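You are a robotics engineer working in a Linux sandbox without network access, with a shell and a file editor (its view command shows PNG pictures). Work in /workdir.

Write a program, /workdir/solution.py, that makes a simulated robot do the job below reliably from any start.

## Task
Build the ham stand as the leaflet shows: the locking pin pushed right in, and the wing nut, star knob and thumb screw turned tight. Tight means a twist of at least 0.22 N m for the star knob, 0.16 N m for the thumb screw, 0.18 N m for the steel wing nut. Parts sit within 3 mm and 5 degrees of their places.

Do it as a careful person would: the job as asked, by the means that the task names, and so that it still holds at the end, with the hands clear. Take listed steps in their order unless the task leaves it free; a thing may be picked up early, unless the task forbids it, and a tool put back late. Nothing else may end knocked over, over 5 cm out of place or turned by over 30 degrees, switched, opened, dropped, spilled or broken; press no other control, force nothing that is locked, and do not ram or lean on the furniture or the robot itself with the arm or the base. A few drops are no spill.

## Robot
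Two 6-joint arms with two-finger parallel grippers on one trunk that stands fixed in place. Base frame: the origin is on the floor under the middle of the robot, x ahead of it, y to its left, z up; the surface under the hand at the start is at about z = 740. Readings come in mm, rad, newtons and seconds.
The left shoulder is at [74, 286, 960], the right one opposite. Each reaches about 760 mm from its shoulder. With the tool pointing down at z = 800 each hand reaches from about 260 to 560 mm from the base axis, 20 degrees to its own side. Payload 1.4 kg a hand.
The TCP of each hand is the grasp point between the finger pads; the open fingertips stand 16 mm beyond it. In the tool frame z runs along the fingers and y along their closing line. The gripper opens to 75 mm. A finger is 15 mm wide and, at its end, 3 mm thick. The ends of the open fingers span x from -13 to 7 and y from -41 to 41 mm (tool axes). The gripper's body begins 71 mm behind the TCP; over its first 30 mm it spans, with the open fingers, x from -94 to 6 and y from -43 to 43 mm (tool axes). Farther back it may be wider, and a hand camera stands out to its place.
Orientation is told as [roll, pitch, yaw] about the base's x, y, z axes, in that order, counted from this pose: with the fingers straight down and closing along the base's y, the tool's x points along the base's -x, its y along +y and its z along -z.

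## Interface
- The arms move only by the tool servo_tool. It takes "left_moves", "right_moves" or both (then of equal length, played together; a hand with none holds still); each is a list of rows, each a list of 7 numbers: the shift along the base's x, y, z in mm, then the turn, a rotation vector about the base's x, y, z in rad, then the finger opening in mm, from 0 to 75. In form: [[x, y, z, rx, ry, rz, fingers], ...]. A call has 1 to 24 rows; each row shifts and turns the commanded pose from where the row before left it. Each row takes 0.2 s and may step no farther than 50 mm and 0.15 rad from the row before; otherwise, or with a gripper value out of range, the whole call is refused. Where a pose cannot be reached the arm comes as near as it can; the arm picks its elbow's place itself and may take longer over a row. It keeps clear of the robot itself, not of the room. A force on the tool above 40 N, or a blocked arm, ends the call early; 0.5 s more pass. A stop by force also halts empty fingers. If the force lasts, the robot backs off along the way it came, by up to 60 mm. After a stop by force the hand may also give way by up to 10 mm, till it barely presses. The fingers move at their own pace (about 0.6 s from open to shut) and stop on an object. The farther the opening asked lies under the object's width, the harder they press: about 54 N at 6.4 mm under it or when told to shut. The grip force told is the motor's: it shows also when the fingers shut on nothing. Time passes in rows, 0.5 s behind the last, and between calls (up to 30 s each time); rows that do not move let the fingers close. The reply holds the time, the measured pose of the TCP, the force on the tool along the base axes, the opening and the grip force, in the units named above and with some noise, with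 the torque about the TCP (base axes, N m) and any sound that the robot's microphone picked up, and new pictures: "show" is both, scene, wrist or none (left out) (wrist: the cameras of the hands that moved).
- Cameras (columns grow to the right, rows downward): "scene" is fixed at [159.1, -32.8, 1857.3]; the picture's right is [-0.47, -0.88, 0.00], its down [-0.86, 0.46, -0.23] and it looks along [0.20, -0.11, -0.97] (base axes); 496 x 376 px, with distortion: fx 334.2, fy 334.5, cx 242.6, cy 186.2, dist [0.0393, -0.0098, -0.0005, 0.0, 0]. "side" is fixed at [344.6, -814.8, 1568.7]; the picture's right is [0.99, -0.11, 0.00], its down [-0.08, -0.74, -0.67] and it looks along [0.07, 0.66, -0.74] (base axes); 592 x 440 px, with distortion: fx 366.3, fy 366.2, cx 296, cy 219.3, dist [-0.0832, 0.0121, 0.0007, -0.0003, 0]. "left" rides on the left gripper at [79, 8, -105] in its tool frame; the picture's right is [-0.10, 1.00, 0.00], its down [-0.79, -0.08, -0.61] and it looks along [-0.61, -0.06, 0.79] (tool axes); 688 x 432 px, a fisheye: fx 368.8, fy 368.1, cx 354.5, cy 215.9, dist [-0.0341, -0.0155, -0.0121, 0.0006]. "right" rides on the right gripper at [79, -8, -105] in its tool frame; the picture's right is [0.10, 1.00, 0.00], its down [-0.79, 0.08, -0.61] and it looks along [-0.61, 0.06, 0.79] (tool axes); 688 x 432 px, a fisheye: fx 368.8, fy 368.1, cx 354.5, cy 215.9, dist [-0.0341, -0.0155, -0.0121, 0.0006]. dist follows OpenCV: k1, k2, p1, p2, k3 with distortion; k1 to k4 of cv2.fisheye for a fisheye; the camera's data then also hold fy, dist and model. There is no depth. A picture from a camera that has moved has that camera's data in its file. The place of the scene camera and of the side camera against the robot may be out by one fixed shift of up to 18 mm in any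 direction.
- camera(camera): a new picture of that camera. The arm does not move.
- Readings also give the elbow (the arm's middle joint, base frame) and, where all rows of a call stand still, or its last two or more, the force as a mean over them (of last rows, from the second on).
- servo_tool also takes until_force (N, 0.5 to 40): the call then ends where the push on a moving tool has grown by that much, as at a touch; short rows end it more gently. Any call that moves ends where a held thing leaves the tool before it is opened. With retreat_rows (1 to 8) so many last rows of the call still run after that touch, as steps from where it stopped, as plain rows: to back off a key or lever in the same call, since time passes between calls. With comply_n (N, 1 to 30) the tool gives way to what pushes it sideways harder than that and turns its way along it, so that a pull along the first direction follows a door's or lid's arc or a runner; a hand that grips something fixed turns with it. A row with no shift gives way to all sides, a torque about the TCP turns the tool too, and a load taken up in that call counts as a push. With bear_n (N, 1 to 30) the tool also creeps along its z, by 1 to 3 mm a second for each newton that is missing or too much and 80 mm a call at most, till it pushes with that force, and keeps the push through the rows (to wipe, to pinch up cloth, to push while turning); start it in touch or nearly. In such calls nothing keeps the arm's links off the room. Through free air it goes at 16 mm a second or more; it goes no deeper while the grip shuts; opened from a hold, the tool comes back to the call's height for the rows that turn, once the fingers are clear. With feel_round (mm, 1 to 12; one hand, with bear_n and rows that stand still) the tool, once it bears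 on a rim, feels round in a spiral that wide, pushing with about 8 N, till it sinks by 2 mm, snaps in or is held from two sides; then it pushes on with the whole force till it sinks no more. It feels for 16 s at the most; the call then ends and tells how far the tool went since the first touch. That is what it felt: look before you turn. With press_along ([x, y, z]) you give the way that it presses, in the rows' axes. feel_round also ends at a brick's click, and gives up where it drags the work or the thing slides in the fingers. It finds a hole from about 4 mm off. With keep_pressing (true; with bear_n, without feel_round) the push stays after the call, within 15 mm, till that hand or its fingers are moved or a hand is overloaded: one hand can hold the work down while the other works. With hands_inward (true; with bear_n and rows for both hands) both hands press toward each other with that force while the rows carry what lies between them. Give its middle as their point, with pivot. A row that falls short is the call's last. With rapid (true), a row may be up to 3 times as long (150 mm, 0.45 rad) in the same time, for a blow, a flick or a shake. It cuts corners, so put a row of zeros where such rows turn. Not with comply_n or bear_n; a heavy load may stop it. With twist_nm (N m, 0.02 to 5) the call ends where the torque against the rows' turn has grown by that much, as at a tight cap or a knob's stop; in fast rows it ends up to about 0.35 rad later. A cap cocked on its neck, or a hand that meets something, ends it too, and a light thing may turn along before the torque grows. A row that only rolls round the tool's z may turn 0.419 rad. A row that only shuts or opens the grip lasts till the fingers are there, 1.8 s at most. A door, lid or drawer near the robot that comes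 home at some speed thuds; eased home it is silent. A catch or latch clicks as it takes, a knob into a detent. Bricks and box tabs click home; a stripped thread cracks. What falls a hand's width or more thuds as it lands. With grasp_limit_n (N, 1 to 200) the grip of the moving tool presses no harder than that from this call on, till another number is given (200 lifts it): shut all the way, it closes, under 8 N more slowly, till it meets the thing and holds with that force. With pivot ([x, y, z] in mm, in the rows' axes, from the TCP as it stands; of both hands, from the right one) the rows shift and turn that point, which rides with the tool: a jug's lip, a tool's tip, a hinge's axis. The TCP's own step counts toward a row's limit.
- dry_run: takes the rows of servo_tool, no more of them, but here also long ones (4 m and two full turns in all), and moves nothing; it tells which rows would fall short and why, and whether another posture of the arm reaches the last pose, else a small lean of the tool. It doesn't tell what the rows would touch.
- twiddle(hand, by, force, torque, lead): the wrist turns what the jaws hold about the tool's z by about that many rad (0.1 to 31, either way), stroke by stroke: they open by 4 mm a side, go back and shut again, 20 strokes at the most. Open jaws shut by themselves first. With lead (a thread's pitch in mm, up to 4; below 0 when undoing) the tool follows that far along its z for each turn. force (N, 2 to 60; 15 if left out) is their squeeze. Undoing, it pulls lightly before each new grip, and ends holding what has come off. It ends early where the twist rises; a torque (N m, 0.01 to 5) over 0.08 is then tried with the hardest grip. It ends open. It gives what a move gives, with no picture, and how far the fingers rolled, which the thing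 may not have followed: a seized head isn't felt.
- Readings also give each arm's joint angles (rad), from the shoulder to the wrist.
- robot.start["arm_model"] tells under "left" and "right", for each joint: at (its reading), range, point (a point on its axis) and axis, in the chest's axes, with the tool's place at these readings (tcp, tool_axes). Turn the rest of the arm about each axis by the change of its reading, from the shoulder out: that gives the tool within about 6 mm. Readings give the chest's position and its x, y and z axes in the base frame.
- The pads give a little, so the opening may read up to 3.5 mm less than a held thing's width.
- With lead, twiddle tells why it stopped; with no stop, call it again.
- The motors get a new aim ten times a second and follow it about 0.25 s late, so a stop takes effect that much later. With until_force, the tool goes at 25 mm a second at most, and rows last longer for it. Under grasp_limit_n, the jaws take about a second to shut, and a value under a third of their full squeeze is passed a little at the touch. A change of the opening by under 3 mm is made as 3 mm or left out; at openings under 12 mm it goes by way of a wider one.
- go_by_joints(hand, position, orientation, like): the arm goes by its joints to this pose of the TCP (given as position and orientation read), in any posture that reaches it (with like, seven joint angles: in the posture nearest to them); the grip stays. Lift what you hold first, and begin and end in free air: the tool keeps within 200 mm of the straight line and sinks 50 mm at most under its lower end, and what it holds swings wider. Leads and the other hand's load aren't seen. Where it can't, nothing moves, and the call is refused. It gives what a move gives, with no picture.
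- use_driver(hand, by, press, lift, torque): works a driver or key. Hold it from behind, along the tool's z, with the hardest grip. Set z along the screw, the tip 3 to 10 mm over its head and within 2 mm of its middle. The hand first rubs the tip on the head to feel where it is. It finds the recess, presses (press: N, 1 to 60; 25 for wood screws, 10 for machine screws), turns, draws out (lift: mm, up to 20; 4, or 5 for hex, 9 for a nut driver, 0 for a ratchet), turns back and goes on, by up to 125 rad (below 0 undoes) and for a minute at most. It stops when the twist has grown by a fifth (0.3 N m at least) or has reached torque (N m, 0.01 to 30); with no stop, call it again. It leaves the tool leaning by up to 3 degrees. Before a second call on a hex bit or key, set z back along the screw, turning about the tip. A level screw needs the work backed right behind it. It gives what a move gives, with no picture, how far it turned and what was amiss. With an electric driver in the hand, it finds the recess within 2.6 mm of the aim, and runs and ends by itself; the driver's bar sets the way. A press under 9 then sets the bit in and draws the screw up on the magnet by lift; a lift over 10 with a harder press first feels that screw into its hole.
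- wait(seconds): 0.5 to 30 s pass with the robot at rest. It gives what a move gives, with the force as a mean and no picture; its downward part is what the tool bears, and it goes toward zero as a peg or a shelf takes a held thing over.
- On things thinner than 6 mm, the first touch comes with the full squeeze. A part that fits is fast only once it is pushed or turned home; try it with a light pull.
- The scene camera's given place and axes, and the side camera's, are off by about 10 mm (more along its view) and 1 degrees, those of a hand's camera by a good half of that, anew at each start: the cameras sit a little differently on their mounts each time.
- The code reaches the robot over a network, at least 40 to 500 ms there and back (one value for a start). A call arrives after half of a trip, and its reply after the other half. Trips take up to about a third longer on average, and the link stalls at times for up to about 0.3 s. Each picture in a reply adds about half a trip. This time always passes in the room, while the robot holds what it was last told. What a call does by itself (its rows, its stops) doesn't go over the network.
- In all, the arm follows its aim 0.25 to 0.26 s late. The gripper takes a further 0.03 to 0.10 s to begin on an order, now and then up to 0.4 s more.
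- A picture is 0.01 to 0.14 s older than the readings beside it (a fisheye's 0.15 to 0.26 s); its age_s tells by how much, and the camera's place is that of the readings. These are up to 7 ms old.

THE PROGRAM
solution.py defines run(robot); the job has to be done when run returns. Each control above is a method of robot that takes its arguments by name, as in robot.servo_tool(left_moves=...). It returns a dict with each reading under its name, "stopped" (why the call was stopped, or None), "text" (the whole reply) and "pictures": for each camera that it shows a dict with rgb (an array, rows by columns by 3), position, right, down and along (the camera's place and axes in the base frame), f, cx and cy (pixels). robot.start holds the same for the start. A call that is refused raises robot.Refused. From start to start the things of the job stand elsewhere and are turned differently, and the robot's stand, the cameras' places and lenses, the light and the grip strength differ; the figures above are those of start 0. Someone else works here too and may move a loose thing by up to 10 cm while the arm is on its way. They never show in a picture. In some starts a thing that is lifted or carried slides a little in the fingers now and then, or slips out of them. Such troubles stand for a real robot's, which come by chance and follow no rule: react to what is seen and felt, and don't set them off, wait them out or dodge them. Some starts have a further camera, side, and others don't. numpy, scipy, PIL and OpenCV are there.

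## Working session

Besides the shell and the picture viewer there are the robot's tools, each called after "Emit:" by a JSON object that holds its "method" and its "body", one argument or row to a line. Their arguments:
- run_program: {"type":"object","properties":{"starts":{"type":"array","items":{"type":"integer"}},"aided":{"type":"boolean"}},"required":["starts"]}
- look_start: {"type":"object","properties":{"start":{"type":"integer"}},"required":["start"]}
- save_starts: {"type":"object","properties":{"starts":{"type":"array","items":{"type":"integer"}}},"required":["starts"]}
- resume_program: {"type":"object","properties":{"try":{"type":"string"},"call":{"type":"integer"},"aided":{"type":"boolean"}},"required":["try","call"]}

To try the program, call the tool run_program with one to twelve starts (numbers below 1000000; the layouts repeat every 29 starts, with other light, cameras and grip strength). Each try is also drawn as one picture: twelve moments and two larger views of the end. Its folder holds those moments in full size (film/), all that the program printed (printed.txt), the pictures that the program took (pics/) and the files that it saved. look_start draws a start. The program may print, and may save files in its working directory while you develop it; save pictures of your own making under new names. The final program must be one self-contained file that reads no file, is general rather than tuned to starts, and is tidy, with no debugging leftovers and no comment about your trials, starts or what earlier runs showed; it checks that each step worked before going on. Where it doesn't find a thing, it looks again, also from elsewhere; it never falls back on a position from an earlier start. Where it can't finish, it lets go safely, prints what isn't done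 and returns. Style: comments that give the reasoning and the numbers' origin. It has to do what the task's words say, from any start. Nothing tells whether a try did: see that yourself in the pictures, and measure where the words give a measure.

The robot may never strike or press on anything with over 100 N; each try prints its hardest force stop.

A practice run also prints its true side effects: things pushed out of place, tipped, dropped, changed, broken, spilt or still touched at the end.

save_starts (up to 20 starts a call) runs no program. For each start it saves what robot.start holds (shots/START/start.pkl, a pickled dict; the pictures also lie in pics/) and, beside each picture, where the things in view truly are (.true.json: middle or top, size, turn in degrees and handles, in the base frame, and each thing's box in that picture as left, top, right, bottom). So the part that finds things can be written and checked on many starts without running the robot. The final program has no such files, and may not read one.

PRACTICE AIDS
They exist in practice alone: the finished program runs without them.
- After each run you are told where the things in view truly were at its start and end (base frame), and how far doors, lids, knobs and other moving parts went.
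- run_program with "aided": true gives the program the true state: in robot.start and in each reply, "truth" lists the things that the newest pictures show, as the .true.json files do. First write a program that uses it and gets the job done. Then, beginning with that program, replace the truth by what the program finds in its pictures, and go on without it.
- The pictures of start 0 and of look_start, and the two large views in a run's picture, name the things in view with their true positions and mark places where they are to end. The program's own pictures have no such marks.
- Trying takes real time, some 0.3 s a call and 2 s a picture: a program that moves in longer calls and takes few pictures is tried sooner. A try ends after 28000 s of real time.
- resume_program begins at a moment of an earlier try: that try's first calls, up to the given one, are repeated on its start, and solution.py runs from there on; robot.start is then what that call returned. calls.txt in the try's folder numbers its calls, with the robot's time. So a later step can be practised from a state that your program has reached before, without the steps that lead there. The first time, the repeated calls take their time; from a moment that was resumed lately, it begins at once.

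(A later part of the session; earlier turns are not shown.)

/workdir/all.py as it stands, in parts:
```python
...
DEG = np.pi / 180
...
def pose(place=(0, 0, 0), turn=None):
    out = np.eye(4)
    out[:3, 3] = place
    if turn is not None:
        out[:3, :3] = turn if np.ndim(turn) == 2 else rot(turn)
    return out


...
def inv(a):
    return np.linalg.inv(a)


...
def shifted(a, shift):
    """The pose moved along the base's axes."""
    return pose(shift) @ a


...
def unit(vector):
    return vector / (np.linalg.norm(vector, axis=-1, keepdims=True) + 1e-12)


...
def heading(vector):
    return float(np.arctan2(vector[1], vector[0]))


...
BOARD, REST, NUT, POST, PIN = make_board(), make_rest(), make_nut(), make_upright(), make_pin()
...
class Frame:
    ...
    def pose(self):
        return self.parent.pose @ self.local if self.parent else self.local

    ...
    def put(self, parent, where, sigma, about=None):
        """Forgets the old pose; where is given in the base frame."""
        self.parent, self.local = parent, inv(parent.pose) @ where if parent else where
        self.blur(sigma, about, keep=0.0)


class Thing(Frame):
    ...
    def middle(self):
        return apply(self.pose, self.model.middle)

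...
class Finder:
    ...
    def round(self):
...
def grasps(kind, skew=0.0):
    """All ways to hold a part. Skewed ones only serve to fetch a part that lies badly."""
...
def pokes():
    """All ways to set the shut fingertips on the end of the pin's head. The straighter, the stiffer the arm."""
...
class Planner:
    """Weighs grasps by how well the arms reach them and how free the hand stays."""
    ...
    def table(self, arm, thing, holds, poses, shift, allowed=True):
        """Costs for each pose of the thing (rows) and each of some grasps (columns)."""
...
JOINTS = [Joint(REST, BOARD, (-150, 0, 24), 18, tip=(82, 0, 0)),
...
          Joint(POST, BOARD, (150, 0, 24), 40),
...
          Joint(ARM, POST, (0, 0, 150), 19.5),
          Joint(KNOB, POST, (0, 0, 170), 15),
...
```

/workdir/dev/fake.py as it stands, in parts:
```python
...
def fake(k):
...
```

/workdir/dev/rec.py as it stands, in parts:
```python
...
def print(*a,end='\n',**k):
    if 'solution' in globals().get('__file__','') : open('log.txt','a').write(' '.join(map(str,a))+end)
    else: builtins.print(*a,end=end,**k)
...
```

```bash
cd /workdir && cat src/h_plans.py src/i_hands.py src/j_fitting.py src/k_threads.py
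```

```text
# ------------------------------------------------------------------ choosing grasps

BACK = pose((0, 0, -40))  # the open hand comes and goes along its fingers, from this far
LIFT = 45 * Z             # enough to draw the ring and the screw out of the holder


class Grasp:
    """The tool's pose in a part's frame, the width that it holds and how far it opens to take it."""

    def __init__(self, tool, width, depth, play, skew=0.0, cost=0.0):
        self.tool, self.width, self.depth, self.skew, self.cost = tool, width, depth, skew, cost
        self.opening = min(round(width + play + 45 * skew), OPEN)


@functools.lru_cache(maxsize=None)
def grasps(kind, skew=0.0):
    """All ways to hold a part. Skewed ones only serve to fetch a part that lies badly."""
    out = []
    for middle, axis, width in kind.pinches:
        across = unit(np.cross(axis, np.cross(X if abs(axis[2]) > 0.7 else Z, axis)))
        turns = [rot(skew * rot(axis * angle * DEG) @ across) for angle in range(0, 360, 45)]
        # The pads grip near their tips: the part lies 5 to 12 mm beyond the TCP.
        depths = [(5, 16, 0), (9, 16, 0.15), (12, 16 if width > 10 else 8, 0.6)]
        for turn, (depth, play, cost), sign, angle in itertools.product(
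                turns if skew else turns[:1], depths, (1, -1), np.arange(0, 360, 7.5)):
            along = rot(axis * angle * DEG) @ across
            axes = turn @ np.column_stack([np.cross(sign * axis, along), sign * axis, along])
            grasp = Grasp(pose(middle - depth * axes[:, 2], axes), width, depth, play, skew,
                          cost + norm(middle - kind.model.middle) / 50 + 4 * skew)
            wide = hand_balls(grasp.opening)
            balls = np.vstack([wide, wide + (0, 0, -20, 0), wide if skew else hand_balls(round(width + 3))])
            if (kind.model.gap(apply(grasp.tool, balls[:, :3])) - balls[:, 3]).min() > 0:
                out.append(grasp)
    return out


@functools.lru_cache(maxsize=None)
def pokes():
    """All ways to set the shut fingertips on the end of the pin's head. The straighter, the stiffer the arm."""
    out = []
    for axes in Rotation.random(3000, 0).as_matrix():
        tool = pose((0, -25.7, 0) - axes @ (2, 0, 16), axes)
        points = apply(tool, hand_balls(0)[:, :3])
        beyond = points[(abs(points[:, [0, 2]]) < 11).all(axis=1), 1].max() + 25.7
        if axes[2, 2] < 0 and beyond < 6:
            out.append(Grasp(shifted(tool, -beyond * Y), 0, 16, 0, cost=2 * (1 - axes[1, 2])))
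    return out


class Planner:
    """Weighs grasps by how well the arms reach them and how free the hand stays."""

    def __init__(self, bench):
        self.bench, self.rng = bench, bench.rng

    def costs(self, arm, thing, tools, openings, shift):
        """The cost of holding a thing at each tool pose, of moving it by shift and of coming or leaving empty."""
        joints, room = arm.solve(np.array([tools, tools @ BACK, shifted(tools, shift)]))
        room = room.min(axis=0)
        gaps, ignore = np.where(room > 0.04, np.inf, 0), (thing, self.bench.other(arm))
        for opening in np.unique(openings):
            for stage, less in zip(joints, (0, 0, 16)):
                index = np.flatnonzero((openings == opening) & (gaps > 0.9))
                if len(index):
                    gaps[index] = np.minimum(gaps[index], self.bench.clearance(arm, stage[index], max(opening - less, 0), ignore))
        return np.where(gaps > 0.9, 0.1 / room.clip(0.04) + 1.5 / gaps.clip(0.9), np.inf)

    def table(self, arm, thing, holds, poses, shift, allowed=True):
        """Costs for each pose of the thing (rows) and each of some grasps (columns)."""
        tools, openings = np.array([grasp.tool for grasp in holds]), np.array([grasp.opening for grasp in holds])
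        out = np.full((len(poses), len(holds)), np.inf)
        rows, columns = np.nonzero(np.broadcast_to(allowed, out.shape))
        for first in range(0, len(rows), 3000):
            i, j = rows[first:first + 3000], columns[first:first + 3000]
            out[i, j] = self.costs(arm, thing, np.array(poses)[i] @ tools[j], openings[j], shift)
        return out

    def spots(self, thing):
        """Free places on the table, in all safe ways of lying, in random order."""
        bench, kind = self.bench, thing.kind
        for _ in range(20000):
            rest = kind.stands[self.rng.integers(len(kind.stands))]
            place = self.rng.uniform((bench.area[0, 0] + 30, -480, 0), (600, 450, 0))
            where = yawed(self.rng.uniform(0, 2 * np.pi), place) @ shifted(rest, -apply(rest, kind.model.middle) * (1, 1, 0))
            skin = apply(where, kind.skin)
            if (skin[:, :2] > bench.area[0] + 20).all() and (skin[:, :2] < bench.area[1] - 20).all() and all(
                    other.model.distance(apply(inv(other.pose), skin)).min() > 25
                    for other in bench.things.values() if other is not thing):
                yield where

    def draw(self, costs):
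        """A random index, the likelier the cheaper."""
        return np.argmin(costs - self.rng.gumbel(size=len(costs)) * 0.7)

    def meeting(self, thing, giver, given, taken):
        """The cost and the thing's pose of a hand-over between two grasps."""
        bench, taker = self.bench, self.bench.other(giver)
        for one, two in ((given, taken), (taken, given)):
            balls = hand_balls(one.opening)
            balls = np.vstack([balls, balls + (0, 0, -20, 0)])
            if (hand_body(two.opening).gap(apply(inv(two.tool) @ one.tool, balls[:, :3])) - balls[:, 3]).min() < 6:
                return np.inf, None
        poses = np.tile(np.eye(4), (400, 1, 1))
        poses[:, :3, :3] = Rotation.random(400, self.rng).as_matrix()
        poses[:, :3, 3] = self.rng.uniform((300, -120, 860), (500, 120, 1050), (400, 3))
        ends = [(giver, given), (taker, taken)]
        room = np.min([arm.solve(poses @ grasp.tool @ back)[1] for arm, grasp in ends for back in (np.eye(4), BACK)], axis=0)
        for k in np.argsort(-room)[:4]:
            if room[k] > 0.15:
                joints = {arm: arm.solve(poses[k] @ grasp.tool @ np.array([np.eye(4), BACK]))[0] for arm, grasp in ends}
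                if all(bench.clearance(arm, joints[arm], grasp.opening, (thing, bench.other(arm)), (thing.kind, inv(grasp.tool))).min() > 25
                       and bench.clearance(arm, joints[arm], grasp.opening, (thing,), others=joints[bench.other(arm)][0]).min() > 3
                       for arm, grasp in ends):
                    return 0.2 / room[k], poses[k]
        return np.inf, None

    def choose(self, thing, ends):
        """The next leg toward a goal, where ends holds each arm's cost of each grasp there.

        Gives the hand and the grasp to take the thing with, the pose to bring it to
        if that grasp does not do for the goal, and the other hand's grasp if it takes over there.
        """
        arms, holds = self.bench.arms, grasps(thing.kind)
        ends = {arm: ends[arm] + [grasp.cost for grasp in holds] for arm in arms}
        legs = [(np.inf,)]
        for skew in (0.0, 12 * DEG, 24 * DEG, 36 * DEG):
            firsts = grasps(thing.kind, skew) if skew else holds
            starts = {arm: self.table(arm, thing, firsts, [thing.pose], LIFT)[0] for arm in arms}
            for arm in () if skew else arms:
                total = starts[arm] + ends[arm]
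                legs.append((total.min(), arm, holds[total.argmin()], None, None))
            starts = {arm: costs + [grasp.cost for grasp in firsts] for arm, costs in starts.items() if costs.min() < np.inf}
            for count, spot in enumerate(itertools.islice(self.spots(thing), 300 if starts else 0)):
                # A second grip costs 3; the longer the search, the less it asks.
                if min(leg[0] for leg in legs) < 4 + count / 25:
                    break
                for arm, costs in starts.items():
                    taker = self.bench.other(arm)
                    if not skew and ends[taker].min() < np.inf:
                        i, j = self.draw(costs), self.draw(ends[taker])
                        cost, where = self.meeting(thing, arm, holds[i], holds[j])
                        legs.append((3.5 + (costs[i] + cost + ends[taker][j]) / 2, arm, holds[i], where, holds[j]))
                    if skew and spot[2, :3] @ thing.pose[2, :3] < 0.99:
                        continue  # a skewed grip is too loose to turn the part over
                    total = costs + self.table(arm, thing, firsts, [spot], LIFT, costs < np.inf)[0]
                    if total.min() < np.inf:
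                        rest = min((ends[hand] + self.table(hand, thing, holds, [spot], LIFT, ends[hand] < np.inf)[0]).min()
                                   for hand in arms)
                        # If no grip leads on from there, the part is at least brought within good reach.
                        rest = min(rest, 22 + norm(spot[:2, 3] - (330, 0)) / 100)
                        legs.append((3 + (total.min() + rest) / 2, arm, firsts[total.argmin()], spot, None))
            if starts:
                break
        best = min(legs, key=lambda leg: leg[0])
        if best[0] == np.inf:
            raise Trouble(f"no hand can take the {thing.kind.name}")
        self.cost = best[0]
        return best[1:]


# ------------------------------------------------------------------ taking and putting

class Hands:
    """Takes, carries and sets down parts, looking before each step."""

    def __init__(self, finder):
        self.finder, self.bench = finder, finder.bench
        self.planner = Planner(self.bench)

    def go(self, arm, tool, opening=None):
        joints, room = arm.solve(tool)
        if room < 0.01:
            raise Trouble(f"the {arm.name} arm does not reach")
        self.bench.travel(arm, joints, opening)

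    def watch(self, arm, *things):
        """Looks at what the hand holds and at some more things; tells whether these were in their places."""
        view = arm.look()
        if arm.held:
            self.check_grip(arm, view)
        return self.bench.scan(arm, view, things)

    def check_grip(self, arm, view):
        """A held part may have slid or swung between the pads, or be gone."""
        thing, pads = arm.held, arm.pose @ pose(8 * Z)
        if arm.opening < arm.grip.width - 4 or arm.opening < 0.3:
            arm.held = None
            thing.put(self.bench.table, thing.pose, np.full(6, 1.0))
            raise Trouble(f"the {thing.kind.name} has left the hand")
        for spread in (1, 5):
            thing.blur(spread * np.array([0.8, 0.03, 0.8, 0.004, 0.04, 0.004]), pads)
            if self.bench.observe(arm, view, thing):
                return

    def close_on(self, arm, thing, grasp):
        self.go(arm, thing.pose @ grasp.tool @ BACK, grasp.opening)
        for back, within in ((16, 2), (0, 1)):
            if not self.watch(arm, thing):
                raise Trouble(f"the {thing.kind.name} is not where it was")
            arm.settle(thing.pose @ grasp.tool @ pose(-back * Z), within, grasp.depth * Z)
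        arm.clasp(0)
        arm.grip = grasp
        if not -4 < arm.opening - grasp.width < 2.5 + 30 * grasp.skew:
            raise Trouble(f"the grip on the {thing.kind.name} is {arm.opening} mm wide")

    def take(self, arm, thing, grasp):
        self.close_on(arm, thing, grasp)
        # The pads centre the part and square it to themselves.
        sigma = np.array([1, 0.3, 1, 0.02, 0.04, 0.02]) + grasp.skew * np.array([3, 3, 3, 0.5, 0.5, 0.5])
        thing.put(arm, arm.pose @ inv(grasp.tool), sigma, arm.pose @ pose(grasp.depth * Z))
        arm.held = thing
        arm.friction.blur(20)
        giver = self.bench.other(arm)
        if giver.held is thing:
            self.let_go(giver)
            self.finder.park(giver)
        else:
            arm.follow(arm.line(shifted(arm.pose, LIFT), 6))
        self.watch(arm)

    def let_go(self, arm):
        """Opens the hand at ease and draws it back along its fingers."""
        arm.relax()
        arm.clasp(arm.grip.opening)
        arm.held = None
        arm.friction.blur(20)
        arm.follow(arm.line(arm.pose @ BACK, 5))

    def set_down(self, arm, spot):
        thing, table = arm.held, self.bench.table
        local = inv(table.pose) @ spot

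        def tool(height):
            return shifted(table.pose @ local, height * Z) @ inv(thing.local)
        self.go(arm, tool(LIFT[2]))
        self.watch(arm, *self.landmarks(arm))
        arm.settle(tool(8), 1.5)
        arm.follow(arm.line(tool(-3), 2), free=False)
        thing.lay(table.pose @ local, 3, 4 / thing.model.radius)
        self.let_go(arm)
        self.watch(arm, thing)

    def landmarks(self, arm):
        return [self.bench.things[BOARD]]

    def fetch(self, thing, ends):
        """Gets a thing into a hand with a grasp that does for its goal; gives that hand."""
        for _ in range(4):
            arm, grasp, where, taken = self.planner.choose(thing, ends)
            self.finder.park(self.bench.other(arm))
            self.take(arm, thing, grasp)
            if where is None:
                return arm
            if taken:
                self.go(arm, where @ inv(thing.local))
                self.watch(arm)
                self.take(self.bench.other(arm), thing, taken)
                return self.bench.other(arm)
            self.set_down(arm, where)
        raise Trouble(f"the {thing.kind.name} does not get into a good grip")


# ------------------------------------------------------------------ fitting

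class Joint:
    """Where a part belongs on its host.

    seat is its pose there, out the way out, stroke how far out it first
    meets the host, tip the point of it that does, and leave how far out
    the grip that brought it lets go.
    """

    def __init__(self, kind, host, seat, stroke, out=Z, tip=(0, 0, 0), leave=0):
        self.kind, self.host, self.seat, self.stroke = kind, host, pose(seat), stroke
        self.out, self.tip, self.leave = out, np.array(tip), leave


JOINTS = [Joint(REST, BOARD, (-150, 0, 24), 18, tip=(82, 0, 0)),
          Joint(NUT, BOARD, (-68, 0, 27), 15, leave=6),
          Joint(POST, BOARD, (150, 0, 24), 40),
          Joint(PIN, BOARD, (150, -34.8, 44.5), 60.3, -Y, tip=(0, 60.3, 0), leave=37),
          Joint(ARM, POST, (0, 0, 150), 19.5),
          Joint(KNOB, POST, (0, 0, 170), 15),
          Joint(RING, ARM, (-80, 0, 20), 19, tip=(0, 0, -19)),
          Joint(SCREW, RING, (0, 0, 48), 38)]


class Fitting:
    """Puts one part onto its host."""

    def __init__(self, hands, joint):
        self.hands, self.finder, self.bench, self.joint = hands, hands.finder, hands.bench, joint
        self.thing, self.host = self.bench.things[joint.kind], self.bench.things[joint.host]
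        self.arm, self.helper, self.turn = None, None, np.eye(4)

    @property
    def out(self):
        return self.host.pose[:3, :3] @ self.joint.out

    def place(self, height, turn=None):
        return self.host.pose @ shifted(self.joint.seat, height * self.joint.out) @ (self.turn if turn is None else turn)

    def tool(self, height):
        return self.place(height) @ inv(self.thing.local)

    def offset(self):
        """How far the part's tip is out of its seat, and how far aside."""
        miss = apply(self.thing.pose, self.joint.tip) - apply(self.place(0), self.joint.tip)
        return miss @ self.out, norm(np.cross(miss, self.out))

    def tables(self):
        """Each arm's costs of fitting the part, for each of its like turns and each grasp."""
        joint = self.joint
        seats = [self.place(joint.leave, turn) for turn in joint.kind.same]
        return {arm: self.hands.planner.table(arm, self.thing, grasps(joint.kind), seats, self.out * (joint.stroke + 12 - joint.leave))
                for arm in self.bench.arms}

    def bring(self):
        """Fetches the part and holds it over its place."""
        joint, tables = self.joint, self.tables()
        if min(costs.min() for costs in tables.values()) == np.inf:
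            raise Trouble(f"no hand reaches the place of the {joint.kind.name}")
        self.arm = self.hands.fetch(self.thing, {arm: costs.min(axis=0) for arm, costs in tables.items()})
        self.turn = joint.kind.same[tables[self.arm][:, grasps(joint.kind).index(self.arm.grip)].argmin()]
        self.hands.go(self.arm, self.tool(joint.stroke + 12))

    def call_helper(self):
        """The other hand's camera looks on from the side."""
        helper, mouth = self.bench.other(self.arm), apply(self.place(self.joint.stroke), self.joint.tip)
        points = np.vstack([apply(self.thing.pose, self.joint.kind.skin), apply(self.host.pose, self.joint.host.skin)])
        points = points[np.linalg.norm(points - mouth, axis=1) < 60]
        cost, joints = self.finder.viewpoints(helper, points, [self.arm.camera.pose[:3, 3]], 30 * DEG, (self.thing, self.host), 45)
        self.helper = None
        if joints is not None:
            with contextlib.suppress(Trouble):
                self.bench.travel(helper, joints, 0)
                self.helper = helper

    def watch(self):
        self.hands.watch(self.arm, self.host)
        if self.helper:
            self.hands.watch(self.helper, self.host, self.thing)

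    def aim(self, gap, within):
        self.arm.settle(self.tool(self.joint.stroke + gap), within, apply(self.thing.local, self.joint.tip), self.out)

    def enter(self, depth):
        """Gets the part's tip at least so deep onto its host."""
        arm, stroke = self.arm, self.joint.stroke
        for attempt in range(7):
            self.aim(8, 2)
            self.watch()
            self.aim(3, 0.8)
            # The arm is soft: 6 mm too far press with about 2 N.
            arm.wiggle(self.tool(stroke + 2), -(depth + 6) * self.out, 2 + 0.4 * attempt)
            self.watch()
            height, aside = self.offset()
            print('enter', attempt, round(height - stroke, 1), round(aside, 1))
            if height < stroke - depth and aside < 2.5:
                return
            arm.follow(arm.line(self.tool(stroke + 8), 3))
        raise Trouble(f"the {self.joint.kind.name} does not go on")

    def sink(self):
        """Leads the part on to its seat, backing off a little where it catches."""
        caught, lowest = 0, self.joint.leave
        while caught < 5:
            height = self.offset()[0]
            aim = max(height - 12, lowest - 4)
            self.arm.wiggle(self.tool(height + bool(caught)), (aim - height) * self.out, 1 + 0.5 * caught)
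            if aim < lowest or self.offset()[0] > aim + 4:
                self.watch()
                print('sink', caught, np.round(self.offset(), 1))
                if self.offset()[0] < lowest + 2.2:
                    return
                caught += self.offset()[0] > height - 2
        raise Trouble(f"the {self.joint.kind.name} does not go home")

    def release(self, height=0.0):
        self.arm.relax()
        self.thing.put(self.host, self.place(height), [0.4, 0.4, 0.4, 0.008, 0.008, 0.008])
        self.hands.let_go(self.arm)
        self.watch_free()

    def watch_free(self):
        for arm in filter(None, (self.arm, self.helper)):
            self.hands.watch(arm, self.host, self.thing)


# ------------------------------------------------------------------ threads

class Screwing:
    """Turns a part down its thread, stroke by stroke. Its angle counts from its host's x; it falls as the part tightens."""

    STEP = 5 * DEG

    def __init__(self, fitting):
        self.fitting, self.bench, self.thing = fitting, fitting.bench, fitting.thing
        kind = self.thing.kind
        # Grips from above or aside on the part's widest level, which leave the open fingers free to go round it.
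        self.holds = [grasp for grasp in grasps(kind) if grasp.depth == 5 and grasp.tool[2, 2] < 0.01
                      and abs(apply(grasp.tool, 5 * Z)[2] - kind.pinches[0][0][2]) < 1]
        self.opening = round(2 * np.hypot(*kind.skin.T[:2]).max() + 14)

    def state(self):
        """The part's height and angle."""
        local = inv(self.fitting.place(0, np.eye(4))) @ self.thing.pose
        return local[2, 3], heading(local[:3, 0])

    def tool(self, height, angle, grasp):
        return self.fitting.place(height, yawed(angle)) @ grasp.tool

    def runs(self, arm):
        """For each grip, how far the arm can turn the part from where it is."""
        height, angle = self.state()
        tools, runs = np.array([grasp.tool for grasp in self.holds]), np.zeros(len(self.holds))
        going = np.arange(len(self.holds))
        for turn in np.arange(0, 215 * DEG, self.STEP):
            joints, room = arm.solve(self.fitting.place(height, yawed(angle - turn)) @ tools[going])
            going, joints = going[room > 0.06], joints[room > 0.06]
            if len(going):
                going = going[self.bench.clearance(arm, joints, self.opening, (self.thing, self.bench.other(arm))) > 2]
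            if not len(going):
                break
            runs[going] = turn
        return runs
```

```bash
cd /workdir && cat dev/build.sh dev/rec.py dev/m6.py dev/m8.py dev/m9.py dev/show.py dev/notes.py dev/ed.py
```

```text
#!/bin/bash
# build.sh main.py : dev build of solution.py
cd /workdir; cat src/*.py dev/tools.py dev/rec.py "$@" > solution.py; python -m py_compile solution.py


# ======================= dev only
class Recorder:
    base=0
    def __init__(s,robot):
        s.robot=robot;s.start=robot.start;s.Refused=robot.Refused;s.log=[('start',{},s.strip(robot.start))];s.truth={};s.take(robot.start);s.t0=time.time();s.spent=0
    def take(s,r):
        for t in r.get('truth',[]): s.truth[t['name']]=t
    def strip(s,r):
        r=dict(r);r['pictures']={k:{**v,'rgb':cv2.imencode('.png',np.asarray(v['rgb']))[1]} for k,v in (r.get('pictures') or {}).items() if k in('left','right')};return r
    def __getattr__(s,name):
        def call(**kw):
            t=time.time();r=getattr(s.robot,name)(**kw);s.spent+=time.time()-t;s.take(r);s.log.append((name,kw,s.strip(r)));s.last=r
            if 'out of reach' in r['text']: print(f'  [{len(s.log)-1}] SHORT',[x[-80:] for x in r['text'].splitlines() if 'out of reach' in x])
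            if r.get('stopped'): print(f'  [{len(s.log)-1}] STOP',r['stopped'][:150])
            return r
        return call
    def save(s):
        pickle.dump(s.log,open('rec.pkl','wb'));pickle.dump(NOTES,open('notes.pkl','wb'));print(f'calls {len(s.log)} pics {sum(l[0]=="camera" for l in s.log)} real {time.time()-s.t0:.0f} robot {s.spent:.0f} clock {s.log[-1][2].get("clock")}')
class EndOfLog(BaseException): pass
class Replay:
    Refused=RuntimeError
    def __init__(s,run):
        s.all=pickle.load(open(glob.glob(f'/workdir/runs/{run}/rec.pkl')[0],'rb'));s.log=s.all[:1];s.truth={};s.start=s.undo(s.all[0][2])
    def undo(s,r):
        for t in r.get('truth',[]): s.truth[t['name']]=t
        r=dict(r);r['pictures']={k:{**v,'rgb':cv2.imdecode(v['rgb'],-1)} for k,v in r['pictures'].items()};return r
    def __getattr__(s,name):
        def call(**kw):
            if len(s.log)>=len(s.all) or s.all[len(s.log)][0]!=name: print('log ends/differs at',len(s.log),name);raise EndOfLog
            s.log.append(s.all[len(s.log)]);s.last=s.undo(s.log[-1][2]);return s.last
        return call
    def save(s): pass
TRUE_NAMES={'board':'stand board','wing nut':'steel wing nut','holder':'pine holder'}
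def versus(B,truth):
    "belief against truth after taking out the common shift and turn"
    P=[(t,truth[TRUE_NAMES.get(t.kind.name,t.kind.name)]) for t in B.things.values() if TRUE_NAMES.get(t.kind.name,t.kind.name) in truth]
    a=np.array([t.middle[0]+1j*t.middle[1] for t,_ in P]);b=np.array([u['centre'][0]+1j*u['centre'][1] for _,u in P]);w=np.array([t.kind is not LEAFLET for t,_ in P])*1.
    for _ in range(8):
        ca,cb=w@a/w.sum(),w@b/w.sum();r=w@((b-cb)*np.conj(a-ca));r/=abs(r)+1e-9;d=(a-ca)*r+cb-b;w=1/(1+abs(d)**2/4)
    return ' | '.join(f"{t.kind.name[-5:]} {e.real:.0f},{e.imag:.0f},{t.middle[2]-u['centre'][2]:.0f} {wrap((heading(t.pose[:3,0])+np.angle(r))/DEG-u['yaw'],{'star knob':60,'upright':180,'leaflet':180}.get(t.kind.name,360)):.0f}" for (t,u),e in zip(P,d))+f' n={len(B.things)}'
NOTES=[]
def spy(B,verbose=True):
    o=Bench.fit;robot=B.left.robot
    def fit(arm,view,thing,screens=None,turn=np.eye(4)):
        f=o(B,arm,view,thing,screens,turn);m=thing.model.middle;d=norm(apply(from_twist(f.twist),m)-m)
        txt=f'{arm.name[0]}{len(robot.log)-1}:{thing.kind.name[-4:]} {f.support:.2f}/{f.count:.0f}/{f.surprise:.0f} d{d:.1f}/{norm(f.twist[3:])/DEG:.1f}'
        NOTES.append((len(robot.log)-1,arm.name,thing.kind.name,f.seen,txt,inv(arm.camera.local),arm.opening))
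        if verbose: print('   ',txt)
        return f
    B.fit=fit
_vi=View.__init__
def _vi2(s,p): _vi(s,p);s.picture=p
View.__init__=_vi2
def save_shots(F,shots,truth):
    for s in shots: s.png={**s.view.picture,'rgb':cv2.imencode('.png',s.view.rgb)[1]}
    dump((F,shots,truth),'shots.pkl')
def load_shots(run,robot=None):
    F,shots,truth=load(glob.glob(f'/workdir/runs/{run}/shots.pkl')[0],robot)
    for s in shots: s.view=View({**s.png,'rgb':cv2.imdecode(s.png['rgb'],-1)})
    return F,shots,truth
def tilt_err(a,b): return np.round(np.r_[(a[:3,3]-b[:3,3]),rotvec(a[:3,:3]@b[:3,:3].T)/DEG],1)
def check(obj,tag):
    robot=obj.bench.left.robot;obj.ckcall=len(robot.log)-1+robot.base;dump(obj,f'ck_{tag}.pkl');print('== ck',tag,'call',obj.ckcall)
def tr(robot,kind):
    t=robot.truth.get(TRUE_NAMES.get(kind.name,kind.name));b=robot.truth['stand board']
    return t and f"{kind.name} in board {apply(inv(yawed(b['yaw']*DEG,(*b['centre'][:2],740))),t['centre']).round(1)} yaw {wrap(t['yaw']-b['yaw'],360):.0f} tilt {t['tilt']} foot {t['foot_top_z']}"
def all_kinds(): return {k.name:k for k in globals().values() if isinstance(k,Kind)}
class _P(pickle.Pickler):
    def persistent_id(s,o):
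        if isinstance(o,Kind): return ('kind',o.name)
        if isinstance(o,Model):
            for k in all_kinds().values():
                if k.model is o: return ('model',k.name)
        if isinstance(o,(Recorder,Replay)): return ('robot',0)
        if isinstance(o,type) and globals().get(o.__name__) is o and o.__module__==Kind.__module__: return ('class',o.__name__)
    def reducer_override(s,o):
        c=type(o)
        if globals().get(c.__name__) is c and c.__module__==Kind.__module__ and not isinstance(o,type):
            return (object.__new__,(c,),{k:v for k,v in o.__dict__.items() if k not in('reply','fit','last','view','shots')})
        return NotImplemented
class _U(pickle.Unpickler):
    def persistent_load(s,p):
        return {'kind':lambda:all_kinds()[p[1]],'model':lambda:all_kinds()[p[1]].model,'robot':lambda:s.robot,'class':lambda:globals()[p[1]]}[p[0]]()
def dump(obj,path):
    with open(path,'wb') as f: _P(f).dump(obj)
def load(path,robot):
    with open(path,'rb') as f:
        u=_U(f);u.robot=robot;return u.load()

import builtins,traceback
_lines=[]
def print(*a,end='\n',**k):
    if 'solution' in globals().get('__file__','') : open('log.txt','a').write(' '.join(map(str,a))+end)
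    else: builtins.print(*a,end=end,**k)
def resume(robot,run,tag):
    F=load(f'/workdir/runs/{run}/ck_{tag}.pkl',robot);robot.base=F.__dict__.get('ckcall',0)
    for a in F.bench.arms: a.__dict__.setdefault('adrift',np.zeros(6,bool))
    return F
def guarded(f):
    def run(robot):
        robot=Recorder(robot)
        try: f(robot)
        except Exception as e: print(' < '.join(f'{t.name}:{t.lineno}' for t in traceback.extract_tb(e.__traceback__)[::-1]),repr(e));builtins.print('EXC',traceback.format_exc().splitlines()[-1][:100])
        finally: robot.save()
    return run
@guarded
def run(robot):
    B=Bench(robot);F=Finder(B);H=Hands(F)
    F.survey(F.calibrate());print(versus(B,robot.truth));check(H,'survey');spy(B,False)
    for k in (0,1):
        J=JOINTS[k];W=Fitting(H,J);W.bring();W.call_helper();check(W,f'hover{k}')
        if k==1: break
        W.enter(2.5);W.sink();W.release();print('free',tilt_err(W.thing.pose,W.place(0)),tr(robot,J.kind));check(H,f'done{k}')

@guarded
def run(robot):
    W=resume(robot,'033_start3','end1');B=W.bench;spy(B,False);arm=W.arm;H=W.hands
    S=Screwing(W);S.opening=S.holds[0].opening;th=W.thing
    h,a=S.state();th.put(W.host,W.place(3.0,yawed(a)),[.05,.05,.1,.002,.002,.05])
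    def rep(tag):
        r=robot.last;t=robot.truth['steel wing nut']
        print(tag,len(robot.log)-1+robot.base,'F',arm.force,'T',r[arm.name+'_torque'],'lag',np.round((arm.command-arm.motors)*1000),'op',arm.opening,(r['stopped'] or '')[:30],[l for l in r['text'].splitlines() if 'sound' in l or 'hear' in l])
    for n in range(10):
        r=S.runs(arm);k=np.argmax(np.minimum(r,190*DEG)+.5*np.array([-g.tool[2,2] for g in S.holds]));g=S.holds[k]
        H.close_on(arm,th,g);h,a=S.state();print('stroke',n,'run',round(r[k]/DEG),'lean',round(np.arccos(-g.tool[2,2])/DEG),'h',round(h,2),'a',round(a/DEG))
        check(W,f'shut{n}')
        start=arm.pose;c=th.pose[:3,3];t=0;tight=0
        while t<r[k]-.1:
            ts=np.arange(.1,r[k],.1) if n<4 else [t+(.025 if tight else .1)]
            st=arm.follow(arm.through([shifted(turned(start,c,-u*W.out),-u/2/np.pi*W.out) for u in ts]),free=False);t=ts[-1]
            got=(-rotvec(arm.pose[:3,:3]@start[:3,:3].T)@W.out+1)%(2*np.pi)-1
            if n<4 or t-got>.02 or tight: rep(f'  t {t:.3f} got {got:.3f}')
            tight+=t-got>.03
            if t-got>.25 or tight>40: break
        th.put(W.host,W.place(h-got/2/np.pi,yawed(a-got)),[.05,.05,.1,.002,.002,.1])
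        H.let_go(arm)
        if tight: break
    H.watch(arm,W.host,th);print('  after',np.round(S.state()[0],2),round(wrap(S.state()[1]-a+got)/DEG,1),tr(robot,NUT),robot.last['text'][-300:])
    print(robot.truth['steel wing nut']);check(W,'end1')

@guarded
def run(robot):
    H=resume(robot,'038_start3','pin');B=H.bench;spy(B,False);F=H.finder
    J=JOINTS[3];B.things[PIN].blur([1,2,.1,.001,.001,.01])
    W=Fitting(H,J);W.bring();W.call_helper();arm=W.arm;print(W.arm.name,W.helper and W.helper.name,W.arm.grip.tool.round(2));check(W,'hover3')
    W.enter(4);check(W,'in3');W.sink();W.release(W.offset()[0]);check(W,'left3')
    def rep(tag):
        W.thing.blur([.1,3,.1,.003,.003,.003]);W.watch();print(tag,len(robot.log)-1,np.round(W.offset(),1),tilt_err(W.thing.pose,W.place(0))[3:],arm.force,tr(robot,PIN),robot.truth['stand board']['centre'],robot.truth['stand board']['yaw'])
    rep('left')
    P=pokes();c=H.planner.table(arm,W.thing,P,[W.place(0,np.eye(4))],W.out*50)[0]+[g.cost for g in P];g=P[c.argmin()];print(c.min(),g.tool.round(2))
    tool=lambda h:W.place(h,np.eye(4))@g.tool
    H.go(arm,tool(52),0);W.watch();arm.settle(tool(44),1,16*Z,W.out)
    for h in (34,24,14,4,-3):
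        arm.follow(arm.line(tool(h),2),free=False);print('lag',tilt_err(arm.pose@pose(16*Z),tool(h)@pose(16*Z)),np.round((arm.command-arm.motors)*1000),robot.last['text'][-200:] if 'lick' in robot.last['text'] else '');rep(h)
    check(W,'end3')
# show.py RUN [kind] call... : overlays of the fits at these calls
from env import *
run=glob.glob(f'/workdir/runs/{sys.argv[1]}*')[0];log=pickle.load(open(run+'/rec.pkl','rb'));N=pickle.load(open(run+'/notes.pkl','rb'));K=all_kinds();out=[]
args=sys.argv[2:];focus=None;cols=3;size=(480,400);pad=25;thin=1
while args and not args[0].isdigit():
    a=args.pop(0)
    if a=='big': cols=2;size=(720,560)
    elif a=='full': focus='full';cols=2;size=(688,432)
    elif a.startswith('pad'): pad=int(a[3:])
    elif a=='raw': thin=10**6
    else: focus=a
for c in map(int,args):
    notes={n[2]:n for n in N if n[0]==c}
    for name,p in log[c][2]['pictures'].items():
        v=View({**p,'rgb':cv2.imdecode(p['rgb'],-1)});items=[]
        for n in notes.values():
            items.append((K[n[2]].model,n[3],[(fingers(round(n[6]*2)/2),n[5],.5)]+[(K[o[2]].model,o[3],-.3) for o in notes.values() if o is not n]))
        crop=(0,0,688,432) if focus=='full' or not items else None
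        for n,it in zip(notes.values(),items):
            if focus and focus in n[2]:
                A=Edges(v,*it,2).pixels
                if len(A): crop=(*np.maximum(A.min(0)-pad,0).astype(int),*np.minimum(A.max(0)+pad,v.size).astype(int))
        out.append(overlay(v,items,crop=crop,size=size,thin=thin,label=f'{c} '+' '.join(n[4].split(':')[1].split(' d')[0] for n in notes.values())))
sheet(out,min(cols,len(out)))
import pickle,glob,sys
for r in sorted(glob.glob(f'/workdir/runs/{sys.argv[1]}*/notes.pkl')):
    a,b=(int(sys.argv[2]),int(sys.argv[3])) if len(sys.argv)>2 else (0,1e9)
    print(r[14:-10],' | '.join(n[4] for n in pickle.load(open(r,'rb')) if '0.00/0' not in n[4] and a<=n[0]<=b))
def sub(f,a,b):
    f='/workdir/'+f;s=open(f).read();assert s.count(a)==1,(f,a,s.count(a));open(f,'w').write(s.replace(a,b))
```

View /workdir/start0/pics/000_side.png

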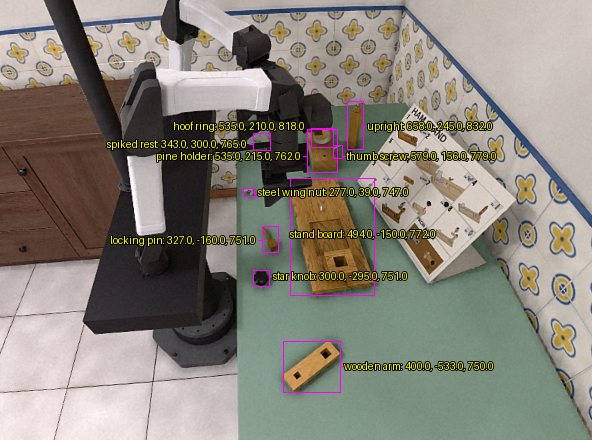

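```bash
cd /workdir && cat runs/044_start3/log.txt; cat dev/p6.py dev/fake.py dev/env.py dev/tools.py; ls dev
```

```text
left None [[ 0.    0.91 -0.41  4.88]
 [ 1.    0.    0.   20.  ]
 [ 0.   -0.41 -0.91 10.96]
 [ 0.    0.    0.    1.  ]]
== ck hover3 call 627
enter 0 -3.0 4.3
enter 1 -0.7 8.3
enter 2 0.4 2.8
enter 3 3.3 8.9
enter 4 1.0 4.7
enter 5 1.4 6.6
enter 6 1.3 5.8
enter:1905 < run:2111 < run:2101 Trouble('the locking pin does not go on')
calls 130 pics 0 real 147 robot 132 clock 1461.0
from fake import *
t=time.time();print(len(grasps(PIN)),time.time()-t)
for k in map(int,sys.argv[1:] or range(29)):
    B=fake(k);P=Planner(B);b=B.things[BOARD];print(f'{k:2d} {b.middle[:2].round()} {heading(b.pose[:3,0])/DEG:.0f}',end=' ')
    for J in JOINTS[:3]:
        th=B.things[J.kind];th.put(b,b.pose@J.seat,np.ones(6)*.01)
    J=JOINTS[3];th=B.things[PIN];H=[g for g in grasps(PIN) if abs(g.tool[0,1])>.5 and g.tool[2,2]<0];b0=b.local
    def ev():
        out=-b.pose[:3,1];seat=b.pose@J.seat;r=[]
        for leave in (37,):
            c=np.array([(P.table(arm,th,H,[shifted(seat,leave*out)],out*(70-leave))[0]+[g.cost for g in H]) for arm in B.arms])
            for roll in (0,24,36):
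                m=np.array([abs(abs(g.tool[2,1])-np.sin(roll*DEG))<.05 for g in H]);r.append(c[:,m].min())
        r.append(min((P.table(arm,th,pokes(),[seat],out*50)[0]+[g.cost for g in pokes()]).min() for arm in B.arms))
        return np.array(r)
    print()
    for t in (-12,0,6,12,18,24,30,40):
        b.local=turned(b0,apply(b0,(-180,0,0)),t*DEG*Z);sk=apply(b.pose,BOARD.skin)
        gap,who=min((o.model.distance(apply(inv(o.pose),sk)).min(),o.kind.name) for o in B.things.values() if o is not b and o.parent is not b)
        if gap<-10: continue
        r=ev()
        if r[:-1].min()<99: print('     ',t,np.round(r,1),round(gap),who,'xmin',sk[:,0].min().round())
from env import *
def truth_of(k):
    T={}
    for f in glob.glob(f'/workdir/shots/{k}/pics/*.true.json')+glob.glob(f'/workdir/shots/{k}/*.true.json'):
        d=json.load(open(f));d=d if isinstance(d,list) else d.get('things',d)
        for t in d: T[t['name']]=t
    return T
def fake(k):
    R=Replay('013_start0');Bench.find_mount=lambda *a:None;B=Bench(R);T=truth_of(k);B.floor=TABLE-1;B.area=np.array([[200,-700],[930,540]])
    for kind in (BOARD,REST,NUT,POST,PIN,ARM,KNOB,RING,SCREW,HOLDER,LEAFLET):
        t=T.get(TRUE_NAMES.get(kind.name,kind.name))
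        if not t: continue
        P=yawed(t['yaw']*DEG+(np.pi if kind is LEAFLET else 0))@(lying(X) if t['tilt']>45 and kind is not LEAFLET else np.eye(4))
        P=shifted(P,np.r_[t['centre'][:2],0]-apply(P,kind.model.middle)*(1,1,0))
        P=shifted(P,Z*(t['foot_top_z'][0]-apply(P,kind.model.corners)[:,2].min()+(6 if kind is BOARD else 0)))
        B.add(kind).lay(P,1,.01)
    return B
GOALS=[(REST,BOARD,pose((-150,0,24)),Z*35),(NUT,BOARD,pose((-68,0,41)),Z*20),(POST,BOARD,pose((150,0,29)),Z*50),(PIN,BOARD,pose((150,-34.8,46)),-Y*75),
 (ARM,POST,pose((0,0,150)),Z*50),(KNOB,POST,pose((0,0,184)),Z*20),(RING,ARM,pose((-80,0,20)),Z*35),(SCREW,RING,pose((0,0,85)),Z*20)]
import glob,pickle,json,sys,time,os
_src=''.join(open(f).read() for f in sorted(glob.glob('/workdir/src/*.py')))
open('/workdir/all.py','w').write(_src);exec(compile(_src,'/workdir/all.py','exec'),globals())
exec(open('/workdir/dev/tools.py').read())
sys.path.insert(0,'/workdir/dev')
from sheet import sheet
def pics(run):
    return [l for l in pickle.load(open(glob.glob(f'/workdir/runs/{run}*/log.pkl')[0],'rb')) if l[0]=='pic']
exec(open('/workdir/dev/rec.py').read())
import glob,pickle,json,sys,time,os
np.set_printoptions(precision=3,suppress=True,linewidth=200)
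def overlay(view,items,z=2,crop=None,pad=15,gam=0.75,flip=True,size=None,label='',thin=1):
    """items: (model, seen, others)"""
    P=[Edges(view,m,s,o,2).pixels[::thin] for m,s,o in items]
    A=np.vstack(P+[np.zeros((0,2))])
    if crop is None:
        if len(A)==0: crop=(0,0,688,432)
        else: crop=(*np.maximum(A.min(0)-pad,0).astype(int),*np.minimum(A.max(0)+pad,view.size).astype(int))
    x0,y0,x1,y1=crop
    if size: z=min(size[0]/(x1-x0),size[1]/(y1-y0))
    m=cv2.resize(view.rgb[y0:y1,x0:x1],None,fx=z,fy=z,interpolation=cv2.INTER_CUBIC)
    m=(255*(m/255.)**gam).astype(np.uint8)
    for k,p in enumerate(P):
        for u,v in (p-[x0,y0]+0.5)*z-0.5:
            cv2.circle(m,(int(u*8),int(v*8)),5,[(255,0,0),(0,0,255),(255,0,255),(0,255,255),(255,255,0)][k%5],-1,cv2.LINE_AA,3)
    if flip: m=np.ascontiguousarray(m[::-1,::-1])
    cv2.putText(m,str(label),(3,14),0,0.5,(255,255,0))
    return m
def rectify(view,S,xr,yr,z=8,grid=5,label=''):
    "plane z=0 of the frame S (in camera)"
    u,v=np.meshgrid(np.arange(xr[0],xr[1],1/z),np.arange(yr[1],yr[0],-1/z))
    px=view.project(apply(S,np.dstack([u,v,0*u]))).astype(np.float32)
    m=cv2.remap(view.rgb,px[...,0],px[...,1],cv2.INTER_CUBIC);m=(255*(m/255.)**.7).astype(np.uint8)
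    for x in range(int(np.ceil(xr[0]/grid))*grid,xr[1],grid):
        for y in range(int(np.ceil(yr[0]/grid))*grid,yr[1],grid):
            cv2.circle(m,(int((x-xr[0])*z),int((yr[1]-y)*z)),1,(255,0,0) if x==0 or y==0 else (0,0,255),-1)
    cv2.putText(m,str(label),(3,14),0,0.5,(255,255,0));return m
b1.py
b2.py
base0.py
build.sh
c1.pkl
c1.py
c2.py
cache
cal008.pkl
cal009.pkl
cfg.py
ck.py
ed.py
env.py
f1.py
f2.py
f3.py
f4.py
f5.py
f6.py
f7.py
f8.py
fake.py
g1.py
g2.py
g3.py
h1.py
k0.py
k1.py
k2.py
k3.py
k4.py
m1.py
m10.py
m2.py
m3.py
m4.py
m5.py
m6.py
m7.py
m8.py
m9.py
mount008.pkl
notes.py
p1.py
p2.py
p3.py
p4.py
p5.py
p6.py
p7.py
p8.py
pfit.py
plot.py
pm.py
r1.py
r2.py
rec.py
s1.py
s2.py
sheet.py
show.py
t1.py
t10.py
t11.py
t12.py
t13.py
t2.py
t3.py
t4.py
t5.py
t6.py
t7.py
t8.py
t9.py
tools.py
top.py
```

```bash
cd /workdir && cat dev/p8.py dev/m10.py | head -60; cat > dev/p9.py <<'E'
from fake import *
J=JOINTS[3];G=grasps(PIN);tools=np.array([g.tool for g in G]);gc=np.array([g.cost for g in G])
for k in map(int,sys.argv[1:] or range(29)):
    B=fake(k);P=Planner(B);b=B.things[BOARD];print(f'{k:2d} {b.middle[:2].round()} {heading(b.pose[:3,0])/DEG:.0f}',end=' ')
    for j in JOINTS[:3]:
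        th=B.things[j.kind];th.put(b,b.pose@j.seat,np.ones(6)*.01)
    th=B.things[PIN];out=-b.pose[:3,1];seat=b.pose@J.seat;mouth=seat[:3,3]
    seats=np.array([shifted(seat,37*out)@t for t in PIN.same])
    rows=[]
    for arm in B.arms:
        c=P.table(arm,th,G,seats,out*35)+gc
        T=shifted(seats,28*out)[:,None]@tools;cam=(T@arm.camera.local)[...,:3,3];face=unit(cam-mouth)@out
        loc=inv(b.pose)@T;roll=np.degrees(np.arcsin(abs(loc[...,2,1]).clip(0,1)))
        head=np.array([g.width>10 for g in G])[None]&np.ones((4,1),bool)
        s=''
        for name,m in (('H',head&(roll<5)),('Hz',head&(roll>85)),('S0',~head&(roll<5)),('S24',~head&(abs(roll-24)<3)),('S36',~head&(abs(roll-36)<3)),('S60',~head&(abs(roll-60)<8))):
            cc=np.where(m,c,np.inf);cv=np.where(face>.2,cc,np.inf)
            if cv.min()<99: s+=f' {name}:{cv.min():.1f}'
            elif cc.min()<99: s+=f' ({name}:{cc.min():.1f})'
        pk=(P.table(arm,th,pokes(),[seat],out*50)[0]+[g.cost for g in pokes()]).min()
        print('|',arm.name[0],s,f'pk {pk:.1f}',end=' ')
    print()
E
cd dev; export OMP_NUM_THREADS=1; time python p9.py
```

```text
from fake import *
Rs=Rotation.random(150000,0).as_matrix();Rs=Rs[(Rs[:,2,2]<-.3)&(Rs[:,0,2]>0)]
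for k in (4,27,10,5):
    B=fake(k);b=B.things[BOARD];th=B.things[SCREW]
    for J in JOINTS[:7]: host=B.things[J.host];B.things[J.kind].put(host,host.pose@J.seat,np.ones(6)*.01)
    print(k,th.middle.round(),th.pose[:3,2].round(2),[t.kind.name for t in B.things.values() if t.kind is LEAFLET])
    for z,op in ((8,18),(20,18),(30,18),(41,28),(56,46)):
        for arm in B.arms:
            T=np.tile(np.eye(4),(len(Rs),1,1));T[:,:3,:3]=Rs;T[:,:3,3]=apply(th.pose,(0,0,z))-Rs@(2,0,12)
            j,room=arm.solve(T);i=np.flatnonzero(room>.04)
            if not len(i): continue
            c=B.clearance(arm,j[i],op,(th,B.other(arm)));ok=c>0;i=i[ok];c=c[ok]
            if not len(i): continue
            y=Rs[i,:,1]@th.pose[:3,:3];sk=np.arccos(abs(y[:,0]))/DEG;o=np.argsort(sk)[:3]
            print('  ',z,arm.name,len(i),[(round(sk[m]),y[m].round(2).tolist(),round(c[m],1),round(np.arccos(-Rs[i[m],2,2])/DEG),round(room[i[m]],2)) for m in o])

@guarded
def run(robot):
    B=Bench(robot);rng=np.random.default_rng(1);out=[]
    F=Finder(B)
    for arm in B.arms[::-1]:
        F.park(B.other(arm));B.travel(arm,F.station(arm,25,330,10,0),30);C=forward(arm.side,arm.command)[0];n=0
        while n<250:
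            R=Rotation.random(1,rng).as_matrix()[0]
            if R[2,2]>-.3: continue
            T=pose((330,rng.uniform(-450,450),rng.uniform(750,900)),R);Ts=[shifted(T,-10*k*X) for k in range(23)]
            j,room=inverse(arm.side,np.array(Ts));m=int(np.argmax(np.r_[room<.03,True]))
            if m<8: continue
            hi=pose((380,arm.side*100,950),R)
            if inverse(arm.side,hi)[1]<.03: continue
            P=[C,hi]+Ts[:m];rows=[[*(b[:3,3]-a[:3,3]),*rotvec(b[:3,:3]@a[:3,:3].T),30] for a,b in zip(P,P[1:])]
            try: r=robot.dry_run(**{arm.name+'_moves':np.array(rows).tolist()})
            except robot.Refused as e: print(e);continue
            out.append((arm.side,P,r['text']));n+=1
    pickle.dump(out,open('probe.pkl','wb'))
 0 [ 494. -150.] -87 | l  S60:0.8 pk 0.9 | r  H:1.0 S0:0.6 S24:0.7 S36:0.7 S60:0.9 pk 0.8 
 1 [565. -37.] -84 | l  S24:1.4 S36:0.7 S60:0.8 pk 0.4 | r  H:0.9 S0:0.5 S24:0.6 S36:0.7 S60:0.9 pk 0.5 
 2 [384. -56.] -94 | l  (S60:1.7) pk 1.7 | r  (S60:3.0) pk 1.7 
 3 [419. -87.] -89 | l  S36:1.1 S60:0.9 pk 1.5 | r  S36:1.2 S60:1.1 pk 1.4 
 4 [510. -70.] -90 | l  H:3.8 S24:0.7 S36:0.7 S60:0.8 pk 0.5 | r  H:1.0 S0:0.5 S24:0.6 S36:0.7 S60:0.9 pk 0.6 
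 5 [485. -23.] -89 | l  H:1.0 S0:1.3 S24:0.6 S36:0.7 S60:0.8 pk 0.5 | r  H:1.0 S0:0.5 S24:0.6 S36:0.7 S60:0.9 pk 0.6 
 6 [410.  30.] -90 | l  S36:1.4 S60:1.0 pk 1.2 | r  S36:1.5 S60:1.1 pk 1.3 
 7 [478. -80.] 97 | l  (S24:1.4) (S36:0.8) pk inf | r  (S36:2.6) (S60:1.4) pk inf 
 8 [ 367. -169.] -91 | l  (S36:1.2) (S60:1.0) pk 1.9 | r  pk 2.0 
 9 [377.  24.] -88 | l  (S36:2.5) (S60:1.8) pk 1.4 | r  pk 1.5 
10 [ 538. -127.] -92 | l  S36:1.1 S60:0.8 pk 0.5 | r  H:0.9 S0:0.5 S24:0.6 S36:0.7 S60:0.9 pk 0.6 
11 [561.  24.] -90 | l  H:0.9 S0:0.9 S24:0.6 S36:0.7 S60:0.8 pk 0.4 | r  H:0.9 S0:0.4 S24:0.6 S36:0.7 S60:0.8 pk 0.5 
12 [475. -35.] -85 | l  H:1.2 S24:0.6 S36:0.7 S60:0.8 pk 0.6 | r  H:1.0 S0:0.5 S24:0.6 S36:0.7 S60:0.9 pk 0.7 
13 [483. -39.] -101 | l  H:1.0 S0:0.5 S24:0.6 S36:0.7 S60:0.8 pk 0.6 | r  H:1.0 S0:0.5 S24:0.6 S36:0.8 S60:1.0 pk 0.8 
14 [ 520. -104.] -91 | l  S36:0.7 S60:0.8 pk 0.5 | r  H:1.0 S0:0.5 S24:0.6 S36:0.7 S60:0.9 pk 0.7 
15 [586. -65.] 88 | l  pk inf | r  pk inf 
16 [460. -20.] -90 | l  H:1.0 S0:0.6 S24:0.6 S36:0.7 S60:0.8 pk 0.8 | r  H:1.0 S0:0.6 S24:0.6 S36:0.8 S60:1.0 pk 0.9 
17 [508. -23.] -92 | l  H:1.0 S0:1.1 S24:0.6 S36:0.7 S60:0.8 pk 0.5 | r  H:0.9 S0:0.5 S24:0.6 S36:0.8 S60:0.9 pk 0.6 
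18 [ 465. -157.] -90 | l  S36:1.1 S60:0.8 pk 0.9 | r  H:1.0 S0:0.7 S24:0.8 S36:0.8 S60:1.0 pk 1.0 
19 [ 337. -146.] -94 | l  pk inf | r  pk inf 
20 [474. -22.] -99 | l  H:1.0 S0:0.5 S24:0.6 S36:0.7 S60:0.8 pk 0.7 | r  H:1.0 S0:0.5 S24:0.6 S36:0.8 S60:1.0 pk 0.9 
21 [ 484. -108.] -91 | l  S24:0.9 S36:0.7 S60:0.8 pk 0.5 | r  H:1.0 S0:0.6 S24:0.7 S36:0.7 S60:0.9 pk 0.8 
22 [427. -17.] 92 | l  (S24:1.0) (S36:0.7) pk 2.5 | r  (S36:2.5) (S60:0.8) pk inf 
23 [457.  -8.] 75 | l  pk inf | r  pk inf 
24 [ 460. -139.] -87 | l  S36:0.9 S60:0.8 pk 0.9 | r  H:1.0 S0:0.7 S24:0.8 S36:0.8 S60:1.0 pk 1.0 
25 [465. -85.] -90 | l  S24:0.6 S36:0.7 S60:0.8 pk 0.7 | r  H:1.0 S0:0.6 S24:0.7 S36:0.7 S60:0.9 pk 0.8 
26 [ 425. -153.] -92 | l  S36:1.3 S60:0.9 pk 1.6 | r  S36:1.3 S60:1.1 pk 1.5 
27 [ 465. -112.] -90 | l  S24:0.9 S36:0.7 S60:0.8 pk 0.7 | r  H:1.0 S0:0.7 S24:0.7 S36:0.7 S60:0.9 pk 0.9 
28 [415. -30.] -94 | l  S36:1.4 S60:0.9 pk 1.2 | r  S36:1.5 S60:2.2 pk 1.4 
real	1m6.145s
user	1m3.892s
sys	0m2.043s
```

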